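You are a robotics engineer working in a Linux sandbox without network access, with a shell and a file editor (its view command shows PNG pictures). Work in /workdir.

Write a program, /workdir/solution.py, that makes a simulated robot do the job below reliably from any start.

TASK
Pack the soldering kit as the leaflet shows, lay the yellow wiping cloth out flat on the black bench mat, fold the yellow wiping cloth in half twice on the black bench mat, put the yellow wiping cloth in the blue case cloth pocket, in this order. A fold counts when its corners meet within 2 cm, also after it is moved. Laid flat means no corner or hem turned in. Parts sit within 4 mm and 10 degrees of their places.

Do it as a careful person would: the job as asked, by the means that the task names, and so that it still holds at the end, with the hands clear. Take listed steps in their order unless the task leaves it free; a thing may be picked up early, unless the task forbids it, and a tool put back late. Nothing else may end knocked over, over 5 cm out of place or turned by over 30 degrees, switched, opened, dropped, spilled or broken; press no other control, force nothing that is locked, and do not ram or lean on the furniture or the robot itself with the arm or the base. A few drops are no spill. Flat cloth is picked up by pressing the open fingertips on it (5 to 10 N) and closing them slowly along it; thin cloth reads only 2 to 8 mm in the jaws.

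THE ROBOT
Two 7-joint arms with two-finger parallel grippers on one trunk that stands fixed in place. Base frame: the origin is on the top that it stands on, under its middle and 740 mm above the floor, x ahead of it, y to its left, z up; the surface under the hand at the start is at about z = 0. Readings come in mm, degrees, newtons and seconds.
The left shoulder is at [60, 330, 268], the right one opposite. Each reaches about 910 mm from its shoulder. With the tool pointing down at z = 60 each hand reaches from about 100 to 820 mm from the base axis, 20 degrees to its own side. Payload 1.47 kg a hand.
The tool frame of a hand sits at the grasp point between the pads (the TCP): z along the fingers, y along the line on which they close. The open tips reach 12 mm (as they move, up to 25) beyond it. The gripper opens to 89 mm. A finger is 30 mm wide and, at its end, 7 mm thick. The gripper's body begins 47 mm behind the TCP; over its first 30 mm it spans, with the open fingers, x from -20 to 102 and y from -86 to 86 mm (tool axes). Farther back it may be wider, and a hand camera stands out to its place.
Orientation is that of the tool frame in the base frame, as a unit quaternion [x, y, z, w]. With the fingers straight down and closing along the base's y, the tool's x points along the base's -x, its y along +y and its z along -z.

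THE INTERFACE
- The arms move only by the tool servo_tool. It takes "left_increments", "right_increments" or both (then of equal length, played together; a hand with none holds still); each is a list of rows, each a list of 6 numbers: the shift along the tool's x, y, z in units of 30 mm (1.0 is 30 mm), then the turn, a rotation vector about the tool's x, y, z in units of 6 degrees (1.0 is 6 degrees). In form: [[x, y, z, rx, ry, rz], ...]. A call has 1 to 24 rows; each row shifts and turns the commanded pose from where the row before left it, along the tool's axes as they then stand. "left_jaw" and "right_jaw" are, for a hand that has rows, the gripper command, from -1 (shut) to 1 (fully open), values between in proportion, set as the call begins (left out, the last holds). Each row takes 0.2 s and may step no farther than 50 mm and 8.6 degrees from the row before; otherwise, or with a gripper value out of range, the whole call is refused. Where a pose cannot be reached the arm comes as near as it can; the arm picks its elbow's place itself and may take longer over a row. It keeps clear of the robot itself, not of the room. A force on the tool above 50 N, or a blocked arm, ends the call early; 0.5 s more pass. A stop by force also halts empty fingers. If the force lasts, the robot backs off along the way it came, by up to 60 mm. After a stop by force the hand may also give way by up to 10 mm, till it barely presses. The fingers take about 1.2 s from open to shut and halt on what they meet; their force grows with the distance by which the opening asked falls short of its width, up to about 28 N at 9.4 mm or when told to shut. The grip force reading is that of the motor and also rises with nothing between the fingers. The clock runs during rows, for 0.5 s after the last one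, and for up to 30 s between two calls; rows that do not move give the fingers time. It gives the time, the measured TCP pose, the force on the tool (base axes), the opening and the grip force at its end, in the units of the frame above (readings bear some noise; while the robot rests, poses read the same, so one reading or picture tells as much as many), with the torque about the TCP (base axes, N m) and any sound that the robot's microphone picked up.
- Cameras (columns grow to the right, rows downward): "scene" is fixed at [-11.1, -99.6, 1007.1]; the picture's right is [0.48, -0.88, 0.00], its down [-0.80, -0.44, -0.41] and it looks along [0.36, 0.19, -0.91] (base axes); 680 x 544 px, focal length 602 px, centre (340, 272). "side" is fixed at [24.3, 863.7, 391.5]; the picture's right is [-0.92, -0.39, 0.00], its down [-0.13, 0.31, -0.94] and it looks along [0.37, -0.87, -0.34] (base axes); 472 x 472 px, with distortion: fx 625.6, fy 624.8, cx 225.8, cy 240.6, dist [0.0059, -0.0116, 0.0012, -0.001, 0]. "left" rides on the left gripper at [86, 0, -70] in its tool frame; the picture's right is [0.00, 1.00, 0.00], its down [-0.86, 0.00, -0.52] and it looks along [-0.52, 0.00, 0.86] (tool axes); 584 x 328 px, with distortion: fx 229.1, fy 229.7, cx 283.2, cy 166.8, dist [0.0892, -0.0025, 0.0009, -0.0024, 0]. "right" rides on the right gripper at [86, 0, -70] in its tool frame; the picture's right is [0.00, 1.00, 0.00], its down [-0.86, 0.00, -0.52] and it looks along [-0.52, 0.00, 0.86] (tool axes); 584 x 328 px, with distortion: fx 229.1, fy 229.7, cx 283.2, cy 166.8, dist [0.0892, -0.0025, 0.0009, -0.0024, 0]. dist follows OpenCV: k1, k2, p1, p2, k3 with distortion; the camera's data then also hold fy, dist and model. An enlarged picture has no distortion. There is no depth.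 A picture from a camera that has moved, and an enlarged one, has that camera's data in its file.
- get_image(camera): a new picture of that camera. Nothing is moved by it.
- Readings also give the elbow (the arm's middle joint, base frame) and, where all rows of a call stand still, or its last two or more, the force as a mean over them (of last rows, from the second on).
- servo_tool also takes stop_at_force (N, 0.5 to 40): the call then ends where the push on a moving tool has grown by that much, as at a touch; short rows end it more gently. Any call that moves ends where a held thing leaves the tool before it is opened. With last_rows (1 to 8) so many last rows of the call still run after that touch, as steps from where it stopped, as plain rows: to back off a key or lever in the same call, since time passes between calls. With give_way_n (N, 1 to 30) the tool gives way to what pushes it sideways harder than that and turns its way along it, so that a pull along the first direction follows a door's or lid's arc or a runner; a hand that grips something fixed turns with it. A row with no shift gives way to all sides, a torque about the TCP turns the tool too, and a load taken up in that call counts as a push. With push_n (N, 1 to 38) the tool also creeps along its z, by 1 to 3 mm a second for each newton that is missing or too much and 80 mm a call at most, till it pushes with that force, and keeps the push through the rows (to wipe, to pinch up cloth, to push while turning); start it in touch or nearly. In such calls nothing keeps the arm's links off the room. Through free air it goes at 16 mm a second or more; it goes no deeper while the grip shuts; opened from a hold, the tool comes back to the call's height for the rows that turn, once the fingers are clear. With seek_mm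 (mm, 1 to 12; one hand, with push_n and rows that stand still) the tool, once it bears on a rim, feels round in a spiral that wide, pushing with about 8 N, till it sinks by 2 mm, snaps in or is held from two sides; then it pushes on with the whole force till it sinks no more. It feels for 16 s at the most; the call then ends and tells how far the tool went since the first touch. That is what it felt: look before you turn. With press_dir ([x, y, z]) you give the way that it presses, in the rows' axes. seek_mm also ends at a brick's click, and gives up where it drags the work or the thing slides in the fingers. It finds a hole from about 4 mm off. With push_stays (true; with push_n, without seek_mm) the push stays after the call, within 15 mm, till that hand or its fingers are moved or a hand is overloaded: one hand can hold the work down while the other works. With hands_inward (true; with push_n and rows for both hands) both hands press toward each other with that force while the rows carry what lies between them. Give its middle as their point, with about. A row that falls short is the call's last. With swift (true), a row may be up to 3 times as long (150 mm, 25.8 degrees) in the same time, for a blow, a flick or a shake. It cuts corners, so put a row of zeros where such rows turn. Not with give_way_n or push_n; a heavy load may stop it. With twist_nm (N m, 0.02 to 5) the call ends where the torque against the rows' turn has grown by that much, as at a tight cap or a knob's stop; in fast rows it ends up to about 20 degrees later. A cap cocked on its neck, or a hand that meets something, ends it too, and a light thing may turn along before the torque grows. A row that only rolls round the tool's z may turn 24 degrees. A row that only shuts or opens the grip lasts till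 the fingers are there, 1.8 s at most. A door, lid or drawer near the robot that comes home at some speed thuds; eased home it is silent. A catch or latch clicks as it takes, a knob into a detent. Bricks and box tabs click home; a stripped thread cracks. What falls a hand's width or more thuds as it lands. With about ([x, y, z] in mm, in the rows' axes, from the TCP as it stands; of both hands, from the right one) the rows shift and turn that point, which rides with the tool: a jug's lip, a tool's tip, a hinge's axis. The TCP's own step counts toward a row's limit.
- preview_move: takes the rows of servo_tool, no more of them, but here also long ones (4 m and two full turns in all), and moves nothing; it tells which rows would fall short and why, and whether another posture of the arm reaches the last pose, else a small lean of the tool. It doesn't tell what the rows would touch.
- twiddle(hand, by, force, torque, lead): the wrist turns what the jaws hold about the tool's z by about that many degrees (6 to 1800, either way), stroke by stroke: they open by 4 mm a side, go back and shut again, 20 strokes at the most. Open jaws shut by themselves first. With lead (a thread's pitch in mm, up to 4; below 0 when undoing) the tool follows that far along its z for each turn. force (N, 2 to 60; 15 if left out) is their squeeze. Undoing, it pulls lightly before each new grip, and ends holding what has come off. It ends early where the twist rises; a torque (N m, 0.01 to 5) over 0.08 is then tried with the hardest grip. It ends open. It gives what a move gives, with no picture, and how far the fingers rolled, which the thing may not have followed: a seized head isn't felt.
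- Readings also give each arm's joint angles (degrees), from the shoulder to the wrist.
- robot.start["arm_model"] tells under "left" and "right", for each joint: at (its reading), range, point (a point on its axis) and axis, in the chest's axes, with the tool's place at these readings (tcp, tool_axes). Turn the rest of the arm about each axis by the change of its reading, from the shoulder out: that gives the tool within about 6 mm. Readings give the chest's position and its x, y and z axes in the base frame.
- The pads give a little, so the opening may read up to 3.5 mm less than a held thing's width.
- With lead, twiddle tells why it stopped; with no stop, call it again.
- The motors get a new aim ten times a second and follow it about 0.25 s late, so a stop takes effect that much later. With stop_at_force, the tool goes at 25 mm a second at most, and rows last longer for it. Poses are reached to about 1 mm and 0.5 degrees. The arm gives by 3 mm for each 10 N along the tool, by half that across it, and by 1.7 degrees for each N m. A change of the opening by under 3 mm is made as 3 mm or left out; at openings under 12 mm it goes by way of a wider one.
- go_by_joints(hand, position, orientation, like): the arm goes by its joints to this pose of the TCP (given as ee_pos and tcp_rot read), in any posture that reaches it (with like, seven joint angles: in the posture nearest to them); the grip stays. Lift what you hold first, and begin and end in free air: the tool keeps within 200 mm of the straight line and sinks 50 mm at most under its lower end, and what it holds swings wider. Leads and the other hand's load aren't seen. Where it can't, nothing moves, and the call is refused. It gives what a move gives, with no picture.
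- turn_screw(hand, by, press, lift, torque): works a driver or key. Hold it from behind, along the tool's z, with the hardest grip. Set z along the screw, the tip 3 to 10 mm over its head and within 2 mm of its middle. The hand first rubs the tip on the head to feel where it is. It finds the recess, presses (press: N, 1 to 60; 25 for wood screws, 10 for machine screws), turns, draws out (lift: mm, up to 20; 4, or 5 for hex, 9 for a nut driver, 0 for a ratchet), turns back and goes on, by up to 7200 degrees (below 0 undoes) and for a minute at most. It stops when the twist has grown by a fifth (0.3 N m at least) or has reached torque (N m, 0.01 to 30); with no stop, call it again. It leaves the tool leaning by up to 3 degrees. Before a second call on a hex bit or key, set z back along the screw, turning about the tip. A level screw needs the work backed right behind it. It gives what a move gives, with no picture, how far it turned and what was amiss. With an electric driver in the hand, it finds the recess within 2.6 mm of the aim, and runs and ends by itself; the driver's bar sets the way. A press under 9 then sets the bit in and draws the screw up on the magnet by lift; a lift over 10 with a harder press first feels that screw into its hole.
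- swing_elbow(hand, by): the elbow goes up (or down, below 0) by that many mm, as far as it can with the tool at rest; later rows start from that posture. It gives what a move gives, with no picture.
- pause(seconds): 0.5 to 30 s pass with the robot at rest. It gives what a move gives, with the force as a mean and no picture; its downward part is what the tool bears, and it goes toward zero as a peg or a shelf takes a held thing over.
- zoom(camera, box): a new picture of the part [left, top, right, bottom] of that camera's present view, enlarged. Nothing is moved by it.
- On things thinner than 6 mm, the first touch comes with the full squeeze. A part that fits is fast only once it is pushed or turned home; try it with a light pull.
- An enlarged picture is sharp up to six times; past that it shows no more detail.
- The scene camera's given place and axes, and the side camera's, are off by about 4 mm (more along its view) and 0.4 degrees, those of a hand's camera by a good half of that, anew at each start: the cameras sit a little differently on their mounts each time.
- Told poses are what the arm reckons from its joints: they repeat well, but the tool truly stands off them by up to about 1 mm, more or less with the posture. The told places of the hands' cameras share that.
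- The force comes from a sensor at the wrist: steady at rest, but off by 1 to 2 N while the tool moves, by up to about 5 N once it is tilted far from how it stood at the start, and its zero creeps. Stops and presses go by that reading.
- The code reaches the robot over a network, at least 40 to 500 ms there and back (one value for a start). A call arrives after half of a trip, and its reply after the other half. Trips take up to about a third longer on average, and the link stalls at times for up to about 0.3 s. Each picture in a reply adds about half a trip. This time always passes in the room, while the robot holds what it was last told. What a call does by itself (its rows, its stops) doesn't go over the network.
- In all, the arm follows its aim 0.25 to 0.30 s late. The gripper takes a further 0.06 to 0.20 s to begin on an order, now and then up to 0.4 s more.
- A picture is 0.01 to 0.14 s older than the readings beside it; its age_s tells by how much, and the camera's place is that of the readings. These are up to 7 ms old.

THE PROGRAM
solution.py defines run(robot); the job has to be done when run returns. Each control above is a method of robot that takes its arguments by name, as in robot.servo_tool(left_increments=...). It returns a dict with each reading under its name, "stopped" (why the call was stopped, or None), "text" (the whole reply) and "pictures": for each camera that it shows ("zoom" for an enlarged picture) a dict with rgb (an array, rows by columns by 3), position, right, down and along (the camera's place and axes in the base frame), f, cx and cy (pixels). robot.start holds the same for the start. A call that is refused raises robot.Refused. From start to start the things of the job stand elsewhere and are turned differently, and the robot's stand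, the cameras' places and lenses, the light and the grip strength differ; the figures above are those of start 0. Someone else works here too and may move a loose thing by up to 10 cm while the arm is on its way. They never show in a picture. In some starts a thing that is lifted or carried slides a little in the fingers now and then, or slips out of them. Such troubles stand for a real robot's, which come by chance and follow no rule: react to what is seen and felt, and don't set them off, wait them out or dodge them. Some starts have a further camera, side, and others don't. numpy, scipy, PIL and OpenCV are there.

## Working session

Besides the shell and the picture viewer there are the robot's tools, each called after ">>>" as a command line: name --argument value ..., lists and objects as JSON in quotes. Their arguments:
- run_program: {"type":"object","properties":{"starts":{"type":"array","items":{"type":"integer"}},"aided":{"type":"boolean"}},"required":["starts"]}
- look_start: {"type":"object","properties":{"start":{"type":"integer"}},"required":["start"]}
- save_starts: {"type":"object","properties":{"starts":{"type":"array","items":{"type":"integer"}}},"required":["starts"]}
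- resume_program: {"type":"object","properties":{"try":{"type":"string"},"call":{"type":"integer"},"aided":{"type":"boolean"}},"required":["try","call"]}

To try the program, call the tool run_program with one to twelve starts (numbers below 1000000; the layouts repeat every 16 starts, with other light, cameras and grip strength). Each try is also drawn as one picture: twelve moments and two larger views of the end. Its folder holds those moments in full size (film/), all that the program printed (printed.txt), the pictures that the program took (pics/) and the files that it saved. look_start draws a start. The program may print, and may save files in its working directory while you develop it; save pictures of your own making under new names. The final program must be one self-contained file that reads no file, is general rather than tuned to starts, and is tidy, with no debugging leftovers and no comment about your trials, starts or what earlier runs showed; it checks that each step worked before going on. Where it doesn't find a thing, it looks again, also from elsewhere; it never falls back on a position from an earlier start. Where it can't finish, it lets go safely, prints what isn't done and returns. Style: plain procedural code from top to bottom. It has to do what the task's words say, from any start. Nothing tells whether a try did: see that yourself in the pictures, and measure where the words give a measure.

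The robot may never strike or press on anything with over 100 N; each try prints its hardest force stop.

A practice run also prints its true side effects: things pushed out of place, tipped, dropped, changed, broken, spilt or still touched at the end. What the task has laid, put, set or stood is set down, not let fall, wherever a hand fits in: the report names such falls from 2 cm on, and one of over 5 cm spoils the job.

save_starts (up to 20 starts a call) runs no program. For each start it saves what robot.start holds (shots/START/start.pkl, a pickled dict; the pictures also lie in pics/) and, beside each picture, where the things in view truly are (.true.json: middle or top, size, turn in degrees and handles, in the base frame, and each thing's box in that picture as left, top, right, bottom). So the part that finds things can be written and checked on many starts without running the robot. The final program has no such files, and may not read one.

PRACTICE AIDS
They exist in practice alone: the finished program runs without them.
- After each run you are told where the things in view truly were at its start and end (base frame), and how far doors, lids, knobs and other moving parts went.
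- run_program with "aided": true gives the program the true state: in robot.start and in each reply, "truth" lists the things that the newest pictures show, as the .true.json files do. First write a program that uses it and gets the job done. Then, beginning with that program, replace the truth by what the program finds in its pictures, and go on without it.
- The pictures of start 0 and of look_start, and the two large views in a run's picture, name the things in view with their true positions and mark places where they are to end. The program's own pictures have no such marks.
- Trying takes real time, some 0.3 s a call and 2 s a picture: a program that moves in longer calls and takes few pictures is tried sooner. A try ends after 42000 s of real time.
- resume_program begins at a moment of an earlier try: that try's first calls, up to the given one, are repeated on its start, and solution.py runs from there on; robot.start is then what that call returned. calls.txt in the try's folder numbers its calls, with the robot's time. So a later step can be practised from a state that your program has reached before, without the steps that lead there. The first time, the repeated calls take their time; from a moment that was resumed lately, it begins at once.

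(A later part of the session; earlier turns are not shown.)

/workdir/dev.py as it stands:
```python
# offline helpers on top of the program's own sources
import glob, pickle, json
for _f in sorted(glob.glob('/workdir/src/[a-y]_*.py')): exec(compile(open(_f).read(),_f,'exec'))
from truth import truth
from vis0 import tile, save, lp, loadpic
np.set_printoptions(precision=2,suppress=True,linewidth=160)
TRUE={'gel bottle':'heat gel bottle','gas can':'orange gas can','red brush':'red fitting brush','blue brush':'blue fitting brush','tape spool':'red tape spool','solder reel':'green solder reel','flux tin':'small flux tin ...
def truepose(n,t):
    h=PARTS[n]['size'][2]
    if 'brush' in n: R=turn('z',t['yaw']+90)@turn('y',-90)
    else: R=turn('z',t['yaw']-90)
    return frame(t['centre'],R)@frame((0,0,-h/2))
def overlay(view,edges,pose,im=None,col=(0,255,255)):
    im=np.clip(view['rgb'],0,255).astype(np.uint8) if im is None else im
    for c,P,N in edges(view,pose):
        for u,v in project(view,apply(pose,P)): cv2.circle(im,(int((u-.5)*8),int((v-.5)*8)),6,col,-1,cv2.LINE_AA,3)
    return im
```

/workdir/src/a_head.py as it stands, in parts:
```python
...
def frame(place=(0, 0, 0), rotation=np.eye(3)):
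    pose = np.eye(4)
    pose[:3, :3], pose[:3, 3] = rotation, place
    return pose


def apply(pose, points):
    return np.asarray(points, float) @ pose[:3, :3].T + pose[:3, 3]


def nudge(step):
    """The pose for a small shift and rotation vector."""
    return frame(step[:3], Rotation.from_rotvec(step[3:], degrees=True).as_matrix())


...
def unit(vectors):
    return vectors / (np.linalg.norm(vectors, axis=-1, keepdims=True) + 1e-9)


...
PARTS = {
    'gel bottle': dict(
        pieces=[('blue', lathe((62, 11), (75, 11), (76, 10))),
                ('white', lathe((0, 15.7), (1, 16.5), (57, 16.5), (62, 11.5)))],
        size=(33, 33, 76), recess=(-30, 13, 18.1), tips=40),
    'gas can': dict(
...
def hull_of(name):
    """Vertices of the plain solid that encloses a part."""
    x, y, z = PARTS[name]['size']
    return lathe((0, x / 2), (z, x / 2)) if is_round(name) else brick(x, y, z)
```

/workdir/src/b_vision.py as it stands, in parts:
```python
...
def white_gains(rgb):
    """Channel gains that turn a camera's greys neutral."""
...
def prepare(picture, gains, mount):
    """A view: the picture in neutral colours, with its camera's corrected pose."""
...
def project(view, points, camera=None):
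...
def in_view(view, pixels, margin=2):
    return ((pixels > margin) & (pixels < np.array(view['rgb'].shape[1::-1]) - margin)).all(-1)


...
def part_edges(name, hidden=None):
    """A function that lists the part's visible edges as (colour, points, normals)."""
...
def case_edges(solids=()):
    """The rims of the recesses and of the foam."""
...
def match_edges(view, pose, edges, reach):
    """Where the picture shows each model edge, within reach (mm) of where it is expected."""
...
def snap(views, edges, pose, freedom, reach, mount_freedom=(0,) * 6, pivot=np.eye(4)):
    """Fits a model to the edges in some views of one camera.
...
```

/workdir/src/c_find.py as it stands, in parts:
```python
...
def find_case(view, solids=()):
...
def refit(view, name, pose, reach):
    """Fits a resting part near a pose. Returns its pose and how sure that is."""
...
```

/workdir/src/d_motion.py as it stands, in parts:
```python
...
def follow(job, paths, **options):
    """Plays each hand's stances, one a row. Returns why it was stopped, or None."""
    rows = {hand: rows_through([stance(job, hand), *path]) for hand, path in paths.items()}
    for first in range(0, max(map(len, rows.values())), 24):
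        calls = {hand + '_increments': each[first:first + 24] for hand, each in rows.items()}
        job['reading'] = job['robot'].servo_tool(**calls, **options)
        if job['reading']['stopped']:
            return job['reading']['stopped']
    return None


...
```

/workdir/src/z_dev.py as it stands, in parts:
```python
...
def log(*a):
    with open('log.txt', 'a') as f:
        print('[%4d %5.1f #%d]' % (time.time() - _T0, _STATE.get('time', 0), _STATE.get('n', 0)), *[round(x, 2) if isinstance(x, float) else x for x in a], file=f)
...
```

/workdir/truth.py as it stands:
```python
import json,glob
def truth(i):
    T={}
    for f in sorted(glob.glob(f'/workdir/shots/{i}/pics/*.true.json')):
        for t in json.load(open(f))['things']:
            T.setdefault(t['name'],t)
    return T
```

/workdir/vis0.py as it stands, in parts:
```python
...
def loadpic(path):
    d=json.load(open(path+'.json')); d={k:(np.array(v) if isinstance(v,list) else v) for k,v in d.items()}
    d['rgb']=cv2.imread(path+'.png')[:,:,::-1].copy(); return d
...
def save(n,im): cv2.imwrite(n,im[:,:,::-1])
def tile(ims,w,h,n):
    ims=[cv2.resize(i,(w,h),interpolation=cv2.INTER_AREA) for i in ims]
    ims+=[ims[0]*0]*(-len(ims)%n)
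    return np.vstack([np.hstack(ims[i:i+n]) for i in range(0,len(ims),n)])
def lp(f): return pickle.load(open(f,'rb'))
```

```bash
cd /workdir && cat > t8.py <<'E'
from dev import *
import re,sys,ast
from collections import defaultdict
E=defaultdict(list)
for d in sorted(glob.glob('runs/%s_start*'%sys.argv[1])):
    T={int(l.split(' ',1)[0]):{t[0]:t[1:] for t in ast.literal_eval(l.split(' ',1)[1])} for l in open(d+'/truth.txt')}
    name=None;last=None
    for l in open(d+'/log.txt'):
        n=int(re.search(r'#(\d+)',l).group(1)); body=l.split('] ',1)[1]
        for p in PARTS:
            if body.startswith(p): name=p; hand=body.split()[2]; yaw=float(re.findall(r'\[([^\]]*)\]',body)[1].split()[3])
        if 'in hand' in body and n!=last:
            last=n
            est=np.array(re.findall(r'\[([^\]]*)\]',body)[2].split(),float)
            t=T.get(n,{}).get(TRUE[name]) or T.get(n+1,{}).get(TRUE[name])
            if t: E[name].append((d[14:],hand[0],round(yaw),np.round(est-t[0],1).tolist(),t[1],t[2]))
for k,v in E.items():
    print(k,np.mean([x[3] for x in v],0)); print('   ',*['%s%s%d%s'%x[:4]+(' %d/%d'%x[4:] if 'o' in k[:1] or 'ab' in k[:2] else ' t%d'%x[5]) for x in v])
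E
python3 t8.py 009; grep -h -e "^#247 " runs/009_start0/spy.txt | cut -c700-; grep -h "^#86 " runs/009_start4/spy.txt | cut -c380-
```

```text
gel bottle [0.68 0.58 0.23]
    0l15[1.0, -0.1, 0.6] t0 1l105[-0.7, 1.0, -0.3] t1 13l45[0.6, 1.7, 0.8] t1 15l60[1.0, 2.1, 0.4] t0 2l75[0.6, 1.6, -0.1] t0 4l30[1.3, 0.4, -0.1] t1 5l15[0.2, 0.1, 0.2] t1 6l75[1.2, 0.1, 0.4] t0 7l15[0.4, -0.3, 0.1] t0 9l30[1.2, -0.8, 0.3] t1
gas can [ 0.49  0.36 -0.46]
    0l45[1.5, 0.1, -1.4] t0 1l105[-0.1, 0.2, -0.6] t1 13l45[-0.7, 2.1, -1.1] t0 15l60[-0.2, 1.4, 1.0] t0 2l75[0.8, 0.6, 1.0] t1 3l16[1.1, -1.5, -1.0] t1 4l45[0.9, 0.8, -0.8] t0 6l75[1.3, 0.6, -1.3] t1 7l45[0.0, -0.8, 1.0] t0 9l60[0.3, 0.1, -1.4] t1
red brush [ 0.23  0.69 -1.18]
    0r-90[0.5, 0.7, -1.9] t0 1r-90[-1.1, 0.0, -2.5] t0 13r-90[-0.6, 1.1, -2.7] t1 15l0[-0.5, 0.8, -4.4] t1 2r-90[0.1, 1.5, -0.8] t0 4r-90[1.2, -0.2, -1.9] t0 4r-90[1.1, 0.1, 6.8] t29 4r-90[1.6, -1.1, 7.4] t34 6r-90[2.5, 0.8, -2.7] t1 7r-90[-1.1, 2.1, -3.7] t0 9r-90[-1.2, 1.8, -6.6] t0
blue brush [ 0.18  1.76 -1.87]
    0r-90[0.8, 2.3, -2.9] t0 1r-90[-0.5, 0.9, -2.1] t0 13r-90[-0.1, 1.9, -0.1] t0 15l195[0.1, 1.7, -0.1] t0 2r-90[-0.2, 3.3, -1.3] t0 3r-104[0.8, 1.8, -2.1] t0 6r-90[1.5, 2.3, -1.8] t0 7r-90[-0.4, 0.7, -3.4] t0 9r-90[-0.4, 0.9, -3.0] t0
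tape spool [ 1.63  0.31 -0.27]
    0r0[2.1, 1.0, -0.1] t0 1r0[1.3, -1.4, -0.5] t0 13r0[-0.1, -0.1, 0.1] t6 15l0[1.5, 1.2, 0.1] t0 2l0[1.9, 0.6, -0.8] t0 5l0[1.9, -0.4, -1.0] t0 6r0[1.5, 2.3, 0.0] t1 7r0[1.4, 0.0, 0.0] t0 9r0[3.2, -0.4, -0.2] t0
solder reel [ 1.92 -0.12 -0.59]
    0r0[2.8, 1.0, -0.1] t1 1r0[1.8, -1.6, -1.0] t1 11l0[0.5, -1.4, 0.0] t1 13r0[0.3, -0.8, -0.1] t0 13r0[5.3, -0.7, -5.9] t18 13r0[2.4, -0.8, -0.7] t10 15l0[1.2, 0.5, 0.3] t1 2l0[1.6, 0.4, -0.4] t0 3l16[2.0, -0.7, -0.2] t0 5l0[1.5, -0.6, -0.1] t1 6r0[1.2, 3.1, 1.1] t1 7r0[1.5, 0.3, 0.0] t1 9r0[2.8, -0.3, -0.6] t0
olive box [ 0.07 -0.65 -0.22]
    0r-90[0.1, -1.0, 0.3] 90/0 0r-90[0.7, -1.3, -0.1] 90/1 0r-90[0.0, -2.2, -0.2] 90/0 1r-90[-1.3, -1.2, 0.6] -90/5 1r-90[-1.7, -1.3, 0.3] -89/4 11l90[-0.6, -0.1, -0.2] -90/1 11l90[-0.3, 0.1, -0.4] -90/0 15l0[1.4, 0.8, -1.5] -90/0 2r-90[-0.5, 0.5, -0.4] -90/0 2r-90[0.5, 0.2, 0.1] -90/1 2r-90[0.3, 0.4, -0.1] -90/0 5l90[-0.5, 1.1, -0.6] -90/0 5l90[0.5, 1.2, -1.2] -90/5 5l90[-0.6, 0.1, -2.4] -90/7 6r-90[1.4, -1.3, 0.8] -90/1 6r-90[1.5, -1.2, 0.7] -90/0 6r-90[0.8, -1.9, -0.1] -90/0 7r-90[-0.2, -1.4, -0.1] -91/1 7r-90[0.0, -1.5, 0.0] -90/0 7r-90[-0.3, -1.8, 0.2] -89/0 9r-90[0.3, -1.8, -0.4] -90/1
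flux tin [ 0.87 -0.6   0.13]
    11l15[0.3, -0.9, 0.0] t0 2l15[0.6, 0.3, 0.7] t1 3l1[1.7, -1.2, -0.3] t0
abrasive block [0.75 2.25 0.45]
    15l90[1.0, 2.8, 0.1] -90/0 15l90[0.5, 1.7, 0.8] -90/5
57.1] | right joints allow a turn about the tool's z of: [210.0, -30.0] | chest position: [-0.0, 0.0, 267.8] | chest axes: [[1.0, 0.0, 0.0], [0.0, 1.0, 0.0], [0.0, 0.0, 1.0]] | stopped in row 1 (right hand): the force on the tool changed by as much as was asked; the commanded pose now lies on the row's line, as far along as the tool got
, 389.1, 542.0] | right_ee_pos: [315.3, 273.8, 103.5] | right_tcp_rot: [0.661, 0.657, 0.253, -0.259] | right_force: [0.7, -1.2, -1.0] | right_ft_torque: [0.2, 0.07, 0.07] | right_opening: 22.1 | right_grasp_force: 24.3 | right_joint angles: [48.1, 32.0, 23.3, 109.1, 67.6, 6.0, -91.4] | right_elbow: [176.0, -170.1, 491.0] | right joints allow a turn about the tool's z of: [270.0, -190.0] | chest position: [0.1, 0.1, 268.1] | chest axes: [[1.0, 0.0, 0.0], [0.0, 1.0, 0.0], [0.0, 0.0, 1.0]] | stopped in row 1 (right hand): the force on the tool changed by as much as was asked; the commanded pose now lies on the row's line, as far along as the tool got
```

```bash
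cd /workdir && python3 -c "
from vis0 import *
import glob
def pics(d,lo,hi): return [f for f in sorted(glob.glob(d+'/pics/*.png')) if lo<=int(f.split('/')[-1][:3])<=hi]
for d in ('0','4','13'): print([f.split('/')[-1] for f in pics('runs/009_start'+d,0,999)][-12:])
fs=pics('runs/009_start0',0,999)[-3:]+pics('runs/009_start4',0,999)[-7:][::2][:3]+pics('runs/009_start13',0,999)[-7:][::2][:3]
save('v/a.png',tile([cv2.imread(f)[:,:,::-1] for f in fs],584,328,3))"
```

```text
['213_zoom.png', '218_zoom.png', '219_right.png', '225_right.png', '270_right.png', '274_zoom.png', '278_zoom.png', '279_right.png', '287_zoom.png', '288_right.png', '295_zoom.png', '296_right.png']
['068_zoom.png', '073_zoom.png', '074_left.png', '081_left.png', '091_right.png', '096_zoom.png', '102_zoom.png', '103_right.png', '111_zoom.png', '112_right.png', '120_zoom.png', '121_right.png']
['149_zoom.png', '153_zoom.png', '154_right.png', '161_right.png', '187_right.png', '191_zoom.png', '196_zoom.png', '197_right.png', '205_zoom.png', '206_right.png', '213_zoom.png', '214_right.png']
```

View /workdir/v/a.png

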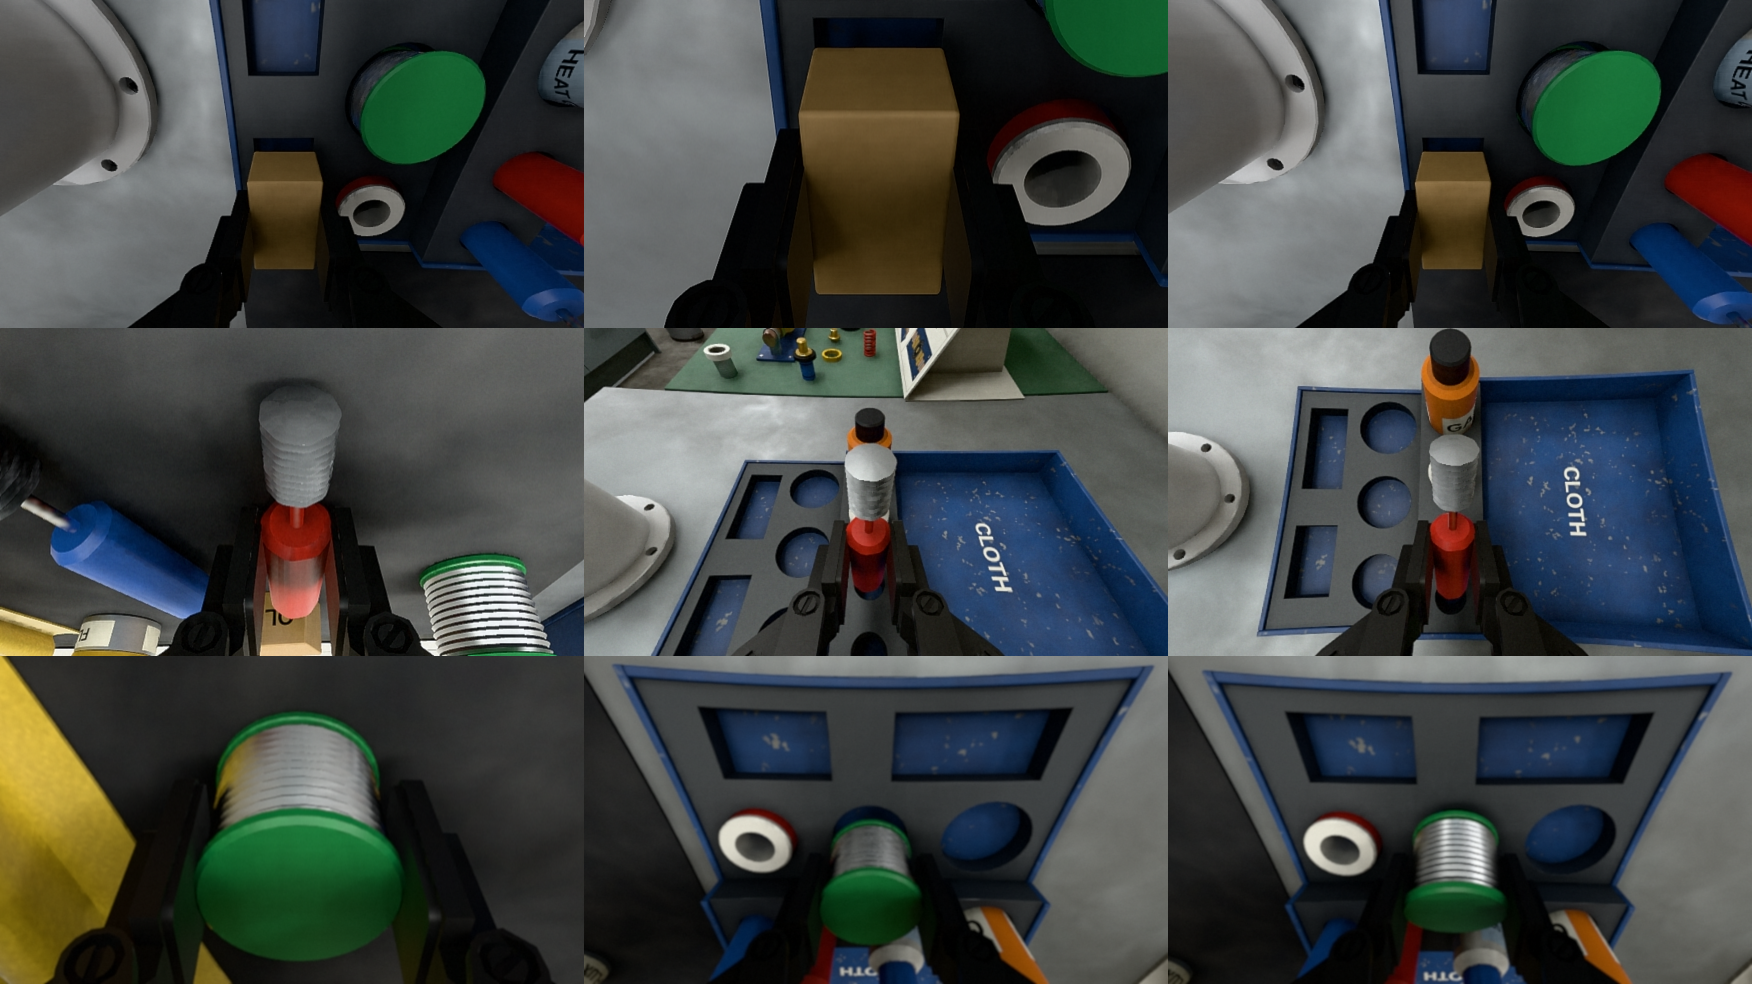

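```bash
cd /workdir && cat > rr.py <<'E'
# replay helpers: the pictures, truths and calibrations of a run
from dev import *
import re,ast,os
def log(*a): pass
import dev; dev.log=log
class Run:
    def __init__(s,d):
        s.d=d=d if '/' in d else 'runs/'+d
        s.T={int(l.split(' ',1)[0]):{t[0]:t[1:] for t in ast.literal_eval(l.split(' ',1)[1])} for l in open(d+'/truth.txt')} if os.path.exists(d+'/truth.txt') else {}
        calls=[(int(l.split()[0][1:]),re.search(r"'camera': '(\w+)'",l).group(1)) for l in open(d+'/spy.txt') if l.split()[1] in('get_image','zoom')]
        fs=[f[:-4] for f in sorted(glob.glob(d+'/pics/*.png'),key=lambda f:int(os.path.basename(f).split('_')[0])) if '/000_' not in f]
        s.pics={n:(c,f) for (n,c),f in zip(calls,fs)}
        s.g={c:white_gains(loadpic(d+'/pics/000_'+c)['rgb']) for c in('scene','left','right')}
        s.m={c:np.eye(4) for c in s.g}
        s.log=[(int(re.search(r'#(\d+)',l).group(1)),l.split('] ',1)[1].rstrip()) for l in open(d+'/log.txt') if l.startswith('[')]
        if os.path.exists(d+'/mounts.pkl'): s.m,s.case=lp(d+'/mounts.pkl')
    def view(s,n):
        c,f=s.pics[n]; return prepare(loadpic(f),s.g[c],s.m[c])
    def calibrate(s):
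        ns=[n for n,(c,f) in s.pics.items() if 'zoom' in f][:5]
        vs=[s.view(n) for n in ns[:3]]
        s.case,s.m['left'],_=snap(vs,case_edges(),find_case(vs[-1])[0],(20,20,0,0,0,5),10,(2,2,2,.2,.2,.2))
        _,s.m['scene'],_=snap([s.view(ns[3])],case_edges(),s.case,(0,)*6,15,(4,4,6,.4,.4,.4))
        _,s.m['right'],_=snap([s.view(ns[4])],case_edges(),s.case,(0,)*6,15,(2,2,2,.2,.2,.2))
        pickle.dump((s.m,s.case),open(s.d+'/mounts.pkl','wb'))
    def true(s,n,name):
        t=s.T.get(n,{}).get(TRUE[name])
        return t and truepose(name,dict(centre=t[0],yaw=t[1]))
E
cat > t9.py <<'E'
from rr import *
from collections import defaultdict
E=defaultdict(list)
for d in sorted(glob.glob('runs/009_start*')):
    r=Run(d)
    if not os.path.exists(d+'/mounts.pkl'): r.calibrate()
    print(d,r.case[:2,3],[np.r_[r.m[c][:3,3],Rotation.from_matrix(r.m[c][:3,:3]).as_rotvec(degrees=True)] for c in('left','right')])
    for n,b in r.log:
        for p in PARTS:
            if b.startswith(p): name=p
        if 'gripped' in b and 'brush' not in name:
            prev=max(k for k in r.pics if k<n)
            for kind,k in(('hover',prev),('grip',n)):
                v=r.view(k); t=r.true(k,name)
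                if t is None: continue
                t[2,3]=2
                f,s=refit(v,name,t,3.5)
                away=unit(v['pose'][:2,2]); e=(f-t)[:2,3]
                E[(name,kind,r.pics[k][0])].append([e@away,e@[-away[1],away[0]],s])
for k,v in sorted(E.items()): print(k,len(v),np.mean(v,0),np.std(v,0))
E
python3 t9.py
```

```text
runs/009_start0 [345.34 329.3 ] [array([-1.03, -2.59,  1.05,  0.02,  0.07,  0.23]), array([-0.18,  1.9 ,  5.13, -0.08, -0.27, -0.05])]
runs/009_start1 [343.65 329.25] [array([ 0.55,  0.68,  2.54,  0.01, -0.03,  0.05]), array([-0.56, -2.38, -4.52,  0.2 , -0.25,  0.29])]
runs/009_start11 [344.49 129.16] [array([-0.37, -0.26,  0.14, -0.19,  0.03, -0.08]), array([0., 0., 0., 0., 0., 0.])]
runs/009_start13 [344.   330.55] [array([ 2.47,  0.56,  0.97, -0.02, -0.16,  0.01]), array([-2.67, -2.89,  1.71, -0.26,  0.13, -0.42])]
runs/009_start15 [344.81 231.1 ] [array([-1.71,  0.77, -0.2 , -0.32, -0.09,  0.03]), array([0., 0., 0., 0., 0., 0.])]
runs/009_start2 [344.45 330.84] [array([ 0.58,  1.67, -3.74, -0.1 ,  0.16,  0.17]), array([ 1.2 , -3.27,  4.91,  0.22, -0.15, -0.08])]
runs/009_start3 [344.32 429.59] [array([-0.97, -0.26,  6.66, -0.14,  0.32, -0.26]), array([0., 0., 0., 0., 0., 0.])]
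runs/009_start4 [345.3  330.36] [array([-2.83,  1.14, -0.07, -0.18,  0.08,  0.1 ]), array([-0.2 , -0.55, -3.  , -0.16, -0.07, -0.4 ])]
runs/009_start5 [344.22 179.14] [array([ 2.63,  0.32,  3.2 ,  0.07, -0.27, -0.17]), array([0., 0., 0., 0., 0., 0.])]
runs/009_start6 [346.13 329.6 ] [array([-0.64, -1.02, -1.8 , -0.34, -0.1 ,  0.09]), array([ 3.07,  2.5 ,  4.82,  0.13, -0.27,  0.15])]
runs/009_start7 [344.03 329.43] [array([-0.66,  1.12, -3.93,  0.02,  0.11,  0.2 ]), array([-0.21, -1.57, -2.42, -0.01, -0.23,  0.02])]
runs/009_start9 [344.76 329.86] [array([ 1.5 ,  0.89,  0.99, -0.22,  0.09,  0.06]), array([-2.19,  1.37, -4.61, -0.34,  0.12, -0.2 ])]
('abrasive block', 'grip', 'left') 1 [3.1  0.57 0.99] [0. 0. 0.]
('abrasive block', 'hover', 'left') 1 [2.34 0.8  1.  ] [0. 0. 0.]
('flux tin', 'grip', 'left') 3 [ 0.58 -0.49  0.66] [0.58 0.93 0.03]
('flux tin', 'hover', 'left') 3 [ 0.97 -0.37  0.87] [0.56 0.77 0.03]
('gas can', 'grip', 'left') 10 [ 0.51 -0.23  0.49] [0.96 1.04 0.08]
('gas can', 'hover', 'left') 10 [ 0.33 -0.09  0.78] [0.95 1.09 0.03]
('gel bottle', 'grip', 'left') 10 [ 1.2  -0.07  0.65] [0.68 0.79 0.07]
('gel bottle', 'hover', 'left') 10 [1.16 0.17 0.91] [0.8  0.8  0.05]
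('olive box', 'grip', 'left') 3 [ 0.96 -0.25  0.81] [0.83 0.52 0.04]
('olive box', 'grip', 'right') 6 [1.24 0.1  0.76] [0.93 0.55 0.09]
('olive box', 'hover', 'left') 3 [ 1.01 -0.3   0.99] [1.29 0.7  0.02]
('olive box', 'hover', 'right') 6 [ 1.2  -0.09  0.97] [0.77 0.82 0.06]
('solder reel', 'grip', 'left') 5 [ 1.29 -0.44  0.84] [0.82 0.73 0.04]
('solder reel', 'grip', 'right') 6 [1.89 0.2  0.82] [0.7  1.41 0.06]
('solder reel', 'hover', 'left') 5 [ 1.22 -0.39  0.9 ] [0.78 0.98 0.02]
('solder reel', 'hover', 'right') 6 [1.68 0.09 0.92] [1.04 1.21 0.03]
('tape spool', 'grip', 'left') 3 [1.81 0.31 0.81] [0.28 0.98 0.03]
('tape spool', 'grip', 'right') 7 [1.42 0.28 0.8 ] [1.09 1.15 0.07]
('tape spool', 'hover', 'left') 3 [1.46 0.2  0.89] [0.2  0.69 0.01]
('tape spool', 'hover', 'right') 7 [ 1.13 -0.07  0.87] [1.16 1.36 0.05]
```

```bash
cd /workdir && grep -h calibrate runs/009_start{11,15,3,5}/log.txt; cat > t10.py <<'E'
from rr import *
from scipy.sparse import lil_matrix
names=list(PARTS)
runs=[];obs=[]
for d in sorted(glob.glob('runs/009_start*')):
    r=Run(d); dy=round((r.case[1,3]-330)/50)*50
    first_place=min([n for n,b in r.log if 'lowered' in b])
    for n,(c,f) in r.pics.items():
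        if c!='left': continue
        v=r.view(n)
        if v['pose'][2,2]>-.75 or v['pose'][2,3]>330: continue
        held=any(abs(n-k)<=2 and ('in hand' in b) for k,b in r.log)
        solids=[apply(r.true(n,p),hull_of(p)) for p in names if r.true(n,p) is not None]
        if held: continue
        if n<15:
            (P,U,N),_=match_edges(v,snap([v],case_edges(),r.case,(2,2,1,.2,.2,.5),2.5)[0],case_edges(),1.5)
            obs.append((len(runs),'case',v,P,U,N,frame((345,330+dy,0))))
        for p in names:
            t=r.true(n,p)
            if 'brush' in p or t is None or abs(t[2,3]-2)>.7 or not in_view(v,project(v,t[:3,3]),20) or np.linalg.norm(t[:3,3]-v['pose'][:3,3])>330: continue
            t[2,3]=2; fit,s=refit(v,p,t,3.5)
            if s<.7: continue
            (P,U,N),_=match_edges(v,fit,part_edges(p),1.5)
            obs.append((len(runs),p,v,P[::3],U[::3],N[::3],t))
    runs.append(r)
print(len(obs))
cen=np.array([PARTS[p]['recess'][:2] for p in names])
def res(x):
    out=[x[2+18:].reshape(-1,6).ravel()/np.tile([20,20,20,2,2,2],len(runs)), x[2:20]*.05]
    for i,p,v,P,U,N,T in obs:
        P=P.copy()
        if p=='case':
            hi=P[:,2]>30; P[:,2]+=np.where(hi,x[0],x[1])
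            D=np.array([np.max(np.abs(P[:,:2]-c)-np.resize(PARTS[q]['recess'][2:],2),1) for c,q in zip(cen,names)])
            k=D.argmin(0); hole=D.min(0)<.5
            P[hole,:2]+=x[2:20].reshape(9,2)[k[hole]]; P,U,N=P[hole],U[hole],N[hole]
        e=((project(v,apply(T,P),v['pose']@nudge(x[20+6*i:26+6*i]))-U)*N).sum(1)
        out.append(e*(.5 if p=='case' else 1))
    return np.concatenate(out)
s=least_squares(res,np.zeros(20+6*len(runs)),loss='soft_l1',f_scale=.7,max_nfev=12)
print('dz high, low',s.x[:2]); 
for p,c,e in zip(names,cen,s.x[2:20].reshape(9,2)): print(p,c+e,e)
print(s.x[20:].reshape(-1,6).mean(0), np.std(s.fun))
E
time python3 t10.py
```

```text
[  83  31.2 #14] calibrate scene 0.96 [-1.5 -2.5  2.5]
[ 102  36.2 #17] calibrate right 0.0 [0. 0. 0.]
[  87  28.5 #14] calibrate scene 0.95 [-4.1 -3.4  1. ]
[ 101  33.1 #17] calibrate right 0.0 [0. 0. 0.]
[  83  29.9 #16] calibrate scene 0.0 [0. 0. 0.]
[ 106  38.2 #20] calibrate right 0.0 [0. 0. 0.]
[  85  30.8 #14] calibrate scene 0.94 [-0.2  2.5  0.2]
[ 104  35.8 #17] calibrate right 0.0 [0. 0. 0.]
146
dz high, low [-2.09 -1.97]
gel bottle [-30.2   12.91] [-0.2  -0.09]
gas can [-30.2   73.87] [-0.2   0.37]
red brush [-30.24 -38.1 ] [-0.24 -0.4 ]
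blue brush [-30.25 -82.09] [-0.25 -0.69]
tape spool [-92.21 -73.06] [-0.61 -0.66]
solder reel [-92.24  -4.14] [-0.64 -0.24]
flux tin [-92.23  69.75] [-0.63  0.25]
olive box [-149.13  -55.05] [-0.93 -0.45]
abrasive block [-149.1    47.79] [-0.9   0.19]
[ 0.13 -0.74  0.3   0.04 -0.02  0.08] 0.4648713089695403
real	0m34.750s
user	0m35.203s
sys	0m0.751s
```

```bash
cd /workdir && python3 - <<'E'
from rr import *
ims=[]
for s,ns in((11,[17]),(15,[17]),(3,[16,20]),(5,[17]),(0,[18])):
    r=Run('009_start%d'%s)
    for n in ns: ims.append(loadpic(r.pics[n][1])['rgb'])
save('v/a.png',tile(ims,500,300,3))
E
cat > sp.py <<'E'
import sys,re
# sp.py RUN first last : short listing of calls
for l in open('runs/%s/spy.txt'%sys.argv[1]):
    n=int(l.split()[0][1:])
    if int(sys.argv[2])<=n<=int(sys.argv[3]):
        head=l.split('}')[0]+'}'; out=head
        for h in('left','right'):
            if h+'_inc' in head and 'servo' in head:
                g=lambda k:(re.search(h+'_'+k+r': (\[[^\]]*\]|[\d.-]+)',l) or [0,''])[1]
                out+=' %s p%s F%s o%s q%s'%(h[0],g('ee_pos'),g('force'),g('opening'),g('joint angles'))
        tail=l.rstrip().split(' | ')[-1]
        if 'preview' in head: out+=l.split('}')[1].rstrip()[:260]
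        elif 'servo' in head and not tail.startswith('chest'): out+=' !! '+l.rstrip().split('chest axes')[1].split(' | ',1)[1][:260]
        print(out.replace('_increments','').replace("'",''))
E
python3 sp.py 009_start11 11 17; python3 sp.py 009_start3 1 20
```

```text
#11 servo_tool real 6.8 sim 26.7 {left: 5} l p[273.4, 132.8, 260.4] F[-0.3, -0.1, 0.0] o88.8 q[23.3, -39.2, 15.7, 144.2, 9.9, 73.8, -147.2]
#12 servo_tool real 3.6 sim 27.8 {left: 1} l p[300.8, 132.8, 259.4] F[-0.4, 0.0, -0.1] o88.8 q[20.4, -33.8, 15.6, 141.0, 8.9, 72.3, -149.4]
#13 servo_tool real 7.7 sim 31.2 {left: 13} l p[329.0, 590.6, 348.5] F[0.6, 0.0, 0.5] o88.8 q[28.3, -39.1, -50.6, 115.1, -28.7, 92.0, -166.0]
#14 zoom real 1.7 sim 31.2 {camera: scene, box: [116, 239, 330, 411]}
#15 servo_tool real 13.1 sim 35.2 {right: 20} r p[295.6, -185.2, 349.7] F[0.0, 0.0, -0.1] o88.8 q[-106.6, -100.1, 19.7, 117.8, 49.6, 154.0, 175.5]
#16 servo_tool real 4.1 sim 36.2 {right: 11} r p[295.5, -185.5, 350.2] F[0.0, -0.2, -0.1] o88.8 q[-106.6, -99.9, 19.7, 117.7, 49.6, 154.0, 175.4]
#17 zoom real 1.5 sim 36.2 {camera: right, box: [0, 0, 584, 328]}
#1 servo_tool real 12.7 sim 4.3 {left: 17, right: 17} l p[330.0, 590.5, 350.1] F[-0.1, -0.3, 0.0] o88.8 q[-77.1, -22.6, 26.1, 116.6, 10.2, 84.1, 156.0] r p[329.6, -589.8, 350.3] F[-0.1, 0.7, -0.1] o88.8 q[11.6, -29.6, -41.9, 116.2, -19.2, 86.8, -175.3]
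#2 get_image real 2.0 sim 4.3 {camera: scene}
#3 servo_tool real 12.8 sim 9.4 {left: 24} l p[311.6, 497.0, 349.5] F[0.0, 0.0, 0.1] o88.8 q[-172.0, -99.6, 21.0, 115.1, 55.8, 154.3, 175.5]
#4 servo_tool real 2.1 sim 10.5 {left: 2} l p[311.6, 496.8, 349.9] F[0.0, 0.0, 0.1] o88.8 q[-171.9, -99.5, 21.0, 115.1, 55.8, 154.3, 175.5]
#5 servo_tool real 3.1 sim 11.6 {left: 12} l p[311.6, 496.8, 349.8] F[0.0, 0.1, 0.0] o88.8 q[-171.9, -99.5, 21.0, 115.1, 55.8, 154.3, 175.5]
#6 zoom real 1.7 sim 11.6 {camera: left, box: [119, 0, 562, 248]}
#7 servo_tool real 4.9 sim 14.5 {left: 7} l p[285.0, 417.9, 349.7] F[0.0, 0.2, 0.1] o88.8 q[-153.8, -98.6, 20.4, 122.8, 43.0, 149.3, 151.9]
#8 servo_tool real 5.8 sim 16.8 {left: 7} l p[284.1, 419.7, 185.3] F[0.0, 0.0, 0.0] o88.8 q[-122.1, -115.6, 46.1, 151.9, 61.8, 132.9, 175.1]
#9 zoom real 1.9 sim 16.8 {camera: left, box: [97, 0, 513, 233]}
#10 servo_tool real 5.9 sim 19.8 {left: 16} l p[279.5, 425.0, 185.2] F[0.0, 0.0, 0.1] o88.8 q[-107.4, -99.5, 51.2, 154.4, 57.4, 114.7, 145.0]
#11 servo_tool real 11.2 sim 23.2 {left: 10} l p[272.6, 430.8, 174.6] F[0.1, 0.0, 0.1] o88.8 q[-76.5, -66.6, 44.3, 161.1, 40.6, 80.4, 116.5]
#12 zoom real 2.1 sim 23.2 {camera: left, box: [69, 0, 495, 239]}
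#13 servo_tool real 5.8 sim 26.3 {left: 5} l p[272.8, 430.5, 260.3] F[0.0, -0.1, 0.1] o88.8 q[-79.8, -65.8, 34.7, 148.8, 31.3, 91.9, 117.3]
#14 servo_tool real 2.2 sim 27.4 {left: 1} l p[300.2, 431.0, 260.0] F[0.0, 0.2, -0.3] o88.8 q[-82.0, -62.3, 39.4, 145.3, 34.0, 90.5, 119.0]
#15 servo_tool real 5.6 sim 29.9 {left: 7} l p[329.4, 590.5, 349.8] F[-0.2, 0.4, -0.1] o88.8 q[-111.2, -35.5, 47.9, 115.6, 26.0, 90.0, 141.0]
#16 zoom real 2.3 sim 29.9 {camera: scene, box: [61, 272, 277, 445]}
#17 servo_tool real 14.9 sim 36.0 {right: 24} r p[281.9, 211.0, 350.1] F[0.0, 0.1, 0.4] o88.8 q[39.2, 29.6, 44.5, 64.4, -20.1, 93.4, -31.6]
#18 servo_tool real 3.1 sim 37.1 {right: 4} r p[281.9, 210.6, 350.3] F[-0.2, 0.1, -0.1] o88.8 q[39.1, 29.5, 44.5, 64.6, -20.0, 93.2, -31.7]
#19 servo_tool real 3.2 sim 38.2 {right: 9} r p[281.9, 210.6, 350.3] F[-0.1, 0.1, -0.1] o88.8 q[39.1, 29.5, 44.5, 64.5, -20.0, 93.3, -31.7]
#20 zoom real 1.6 sim 38.2 {camera: right, box: [0, 0, 584, 328]}
```

View /workdir/v/a.png

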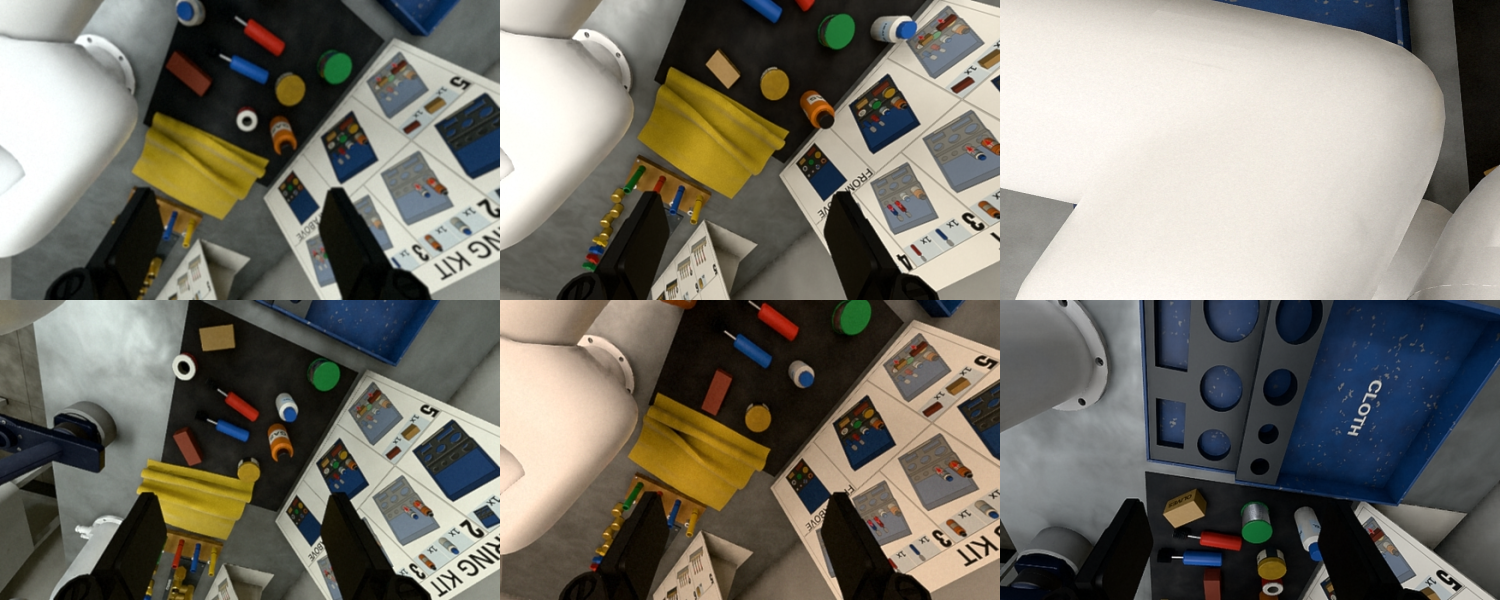

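```bash
cd /workdir
python3 - <<'E'
from rr import *
for i in range(16):
    s=lp('shots/%d/start.pkl'%i); print(i,np.round(s['left_ee_pos']),np.round(s['left_joint angles']),np.round(s['right_ee_pos']),np.round(s['right_joint angles']))
r=Run('009_start0')
for n in r.pics:
    if 110<n<145: print(n,r.pics[n],r.T.get(n,{}).get('red tape spool'))
r5=Run('009_start5')
ims=[loadpic(r.pics[n][1])['rgb'] for n in (126,130)]+[loadpic(r5.pics[n][1])['rgb'] for n in list(r5.pics)[6:10]]
save('v/a.png',tile(ims,584,328,3))
E
python3 sp.py 009_start0 117 131 | cut -c1-170
```

```text
0 [365. 141. 327.] [  61.  -26.  -23.  123.  -10.   81. -138.] [ 366. -138.  310.] [  63.  -26.  -25.  126.  -11.   78. -138.]
1 [420. 194. 294.] [  39.  -19.  -16.  124.   -5.   74. -155.] [ 438. -149.  290.] [  83.  -19.  -50.  118.  -15.   75. -141.]
2 [360. 153. 334.] [  62.  -28.  -24.  124.  -11.   83. -138.] [ 428. -179.  272.] [  82.  -26.  -51.  125.  -21.   74. -139.]
3 [446. 480. 284.] [-67. -17.  41. 120.  11.  73. 149.] [521.   3. 263.] [  18.   20.   22.   88.   -8.   74. -139.]
4 [417. 200. 270.] [  38.  -19.  -16.  129.   -6.   70. -155.] [ 418. -200.  306.] [  81.  -32.  -48.  122.  -23.   81. -138.]
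5 [502.   4. 274.] [  19.   15.   21.   92.   -6.   74. -140.] [ 434. -472.  264.] [-75. -23.  47. 126.  18.  71. 144.]
6 [437. 153. 251.] [  40.  -11.  -13.  125.   -3.   66. -152.] [ 356. -162.  345.] [  63.  -30.  -25.  123.  -12.   85. -138.]
7 [431. 168. 268.] [  39.  -14.  -14.  125.   -4.   69. -153.] [ 438. -148.  276.] [  84.  -19.  -51.  120.  -15.   72. -141.]
8 [499. 377. 254.] [ -89.   53.  109.  116.  -49.   88. -148.] [390. -35. 294.] [  38.   -7.    3.  114.    0.   73. -139.]
9 [358. 160. 325.] [  62.  -30.  -24.  126.  -12.   82. -138.] [ 367. -137.  334.] [  61.  -25.  -23.  122.  -10.   82. -139.]
10 [478. 262. 254.] [  79.  -23.  -62.  122.  -22.   70. -153.] [ 363. -145.  342.] [  60.  -26.  -22.  121.  -10.   84. -139.]
11 [462. -20. 334.] [  31.   11.   11.   86.   -2.   83. -138.] [ 367. -427.  348.] [-52. -34.  24. 125.  14.  87. 148.]
12 [348. 180. 343.] [  62.  -34.  -24.  125.  -13.   86. -138.] [ 416. -202.  310.] [  80.  -32.  -47.  122.  -23.   82. -138.]
13 [403. 229. 307.] [  37.  -25.  -16.  127.   -7.   77. -157.] [ 370. -131.  309.] [  52.  -23.  -16.  125.   -6.   77. -141.]
14 [345. 184. 348.] [  52.  -33.  -18.  125.  -10.   86. -142.] [ 374. -114.  321.] [  48.  -19.  -11.  121.   -4.   78. -142.]
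15 [390.  37. 276.] [  32.   -7.    9.  117.    1.   70. -139.] [ 425. -323.  303.] [-59. -36.  46. 125.  25.  82. 157.]
114 ('right', 'runs/009_start0/pics/141_right') ([408.0, -26.0, 14.0], -177.0, 0, None)
121 ('right', 'runs/009_start0/pics/149_right') ([408.0, -26.0, 14.0], -177.0, 0, None)
130 ('right', 'runs/009_start0/pics/159_right') ([340.0, -9.0, 14.0], -176.0, 0, None)
138 ('right', 'runs/009_start0/pics/167_right') ([340.0, -9.0, 14.0], -176.0, 0, None)
142 ('right', 'runs/009_start0/pics/172_zoom') ([340.0, -9.0, 14.0], -176.0, 0, None)
#117 preview_move real 1.0 sim 225.7 {right: 9} every row is in reach
#118 servo_tool real 3.2 sim 229.3 {right: 1, right_jaw: 0.2359550561797752} r p[315.7, 180.5, 77.3] F[0.0, 0.7, 0.0] o54.7 q[48.5, 25.1, 4.3, 130.5, 132.9, 50.2, -162.3]
#119 servo_tool real 2.6 sim 230.5 {right: 1} r p[315.6, 179.9, 97.6] F[-0.1, 0.7, 0.4] o54.7 q[48.4, 21.7, 4.7, 131.5, 131.7, 48.3, -159.8]
#120 servo_tool real 14.7 sim 235.9 {right: 22} r p[414.9, -27.8, 98.8] F[0.0, 0.4, 0.3] o54.7 q[53.2, 10.2, -12.9, 127.9, 3.1, 42.1, -112.1]
#121 get_image real 2.8 sim 235.9 {camera: right}
#122 servo_tool real 5.3 sim 238.4 {right: 1} r p[410.7, -26.3, 93.0] F[0.1, 0.2, 0.4] o54.7 q[53.4, 10.8, -12.6, 128.2, 3.4, 41.7, -111.3]
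#123 servo_tool real 8.2 sim 241.5 {right: 2, stop_at_force: 6} r p[409.7, -25.9, 37.4] F[0.1, 0.3, 0.2] o54.7 q[54.3, 18.0, -13.0, 130.1, 8.0, 32.5, -114.7]
#124 servo_tool real 4.4 sim 243.1 {right: 1, right_jaw: -0.3258426966292135} r p[409.7, -25.9, 37.5] F[0.2, 0.4, 0.2] o30.1 q[54.2, 17.9, -13.0, 130.1, 8.0, 32.5, -114.7
#125 servo_tool real 4.7 sim 245.1 {right: 1, right_jaw: 0.2359550561797752} r p[409.7, -25.9, 37.5] F[0.2, 0.4, 0.3] o54.7 q[54.2, 17.9, -13.0, 130.1, 7.9, 32.5, -114.9]
#126 servo_tool real 5.2 sim 247.0 {right: 5} r p[409.7, -26.1, 97.5] F[0.1, 0.1, 0.0] o54.7 q[54.7, 9.8, -13.8, 128.8, 3.2, 41.4, -111.3]
#127 preview_move real 1.4 sim 247.0 {right: 4} every row is in reach
#128 preview_move real 1.1 sim 247.0 {right: 8} every row is in reach
#129 servo_tool real 2.7 sim 249.3 {right: 1, right_jaw: 0.2359550561797752} r p[409.9, -26.1, 97.6] F[0.2, 0.4, 0.0] o54.7 q[54.7, 9.9, -13.8, 128.7, 3.2, 41.5, -111.3]
#130 get_image real 2.0 sim 249.3 {camera: right}
#131 preview_move real 4.6 sim 249.3 {left: 4} left hand would fall short: row 2, 3, 4 (row 2: the arm would meet the other arm; short by 39.0 mm and 1.0 degrees; no cleaTraceback (most recent call last):
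  File "<stdin>", line 8, in <module>
KeyError: 126
```

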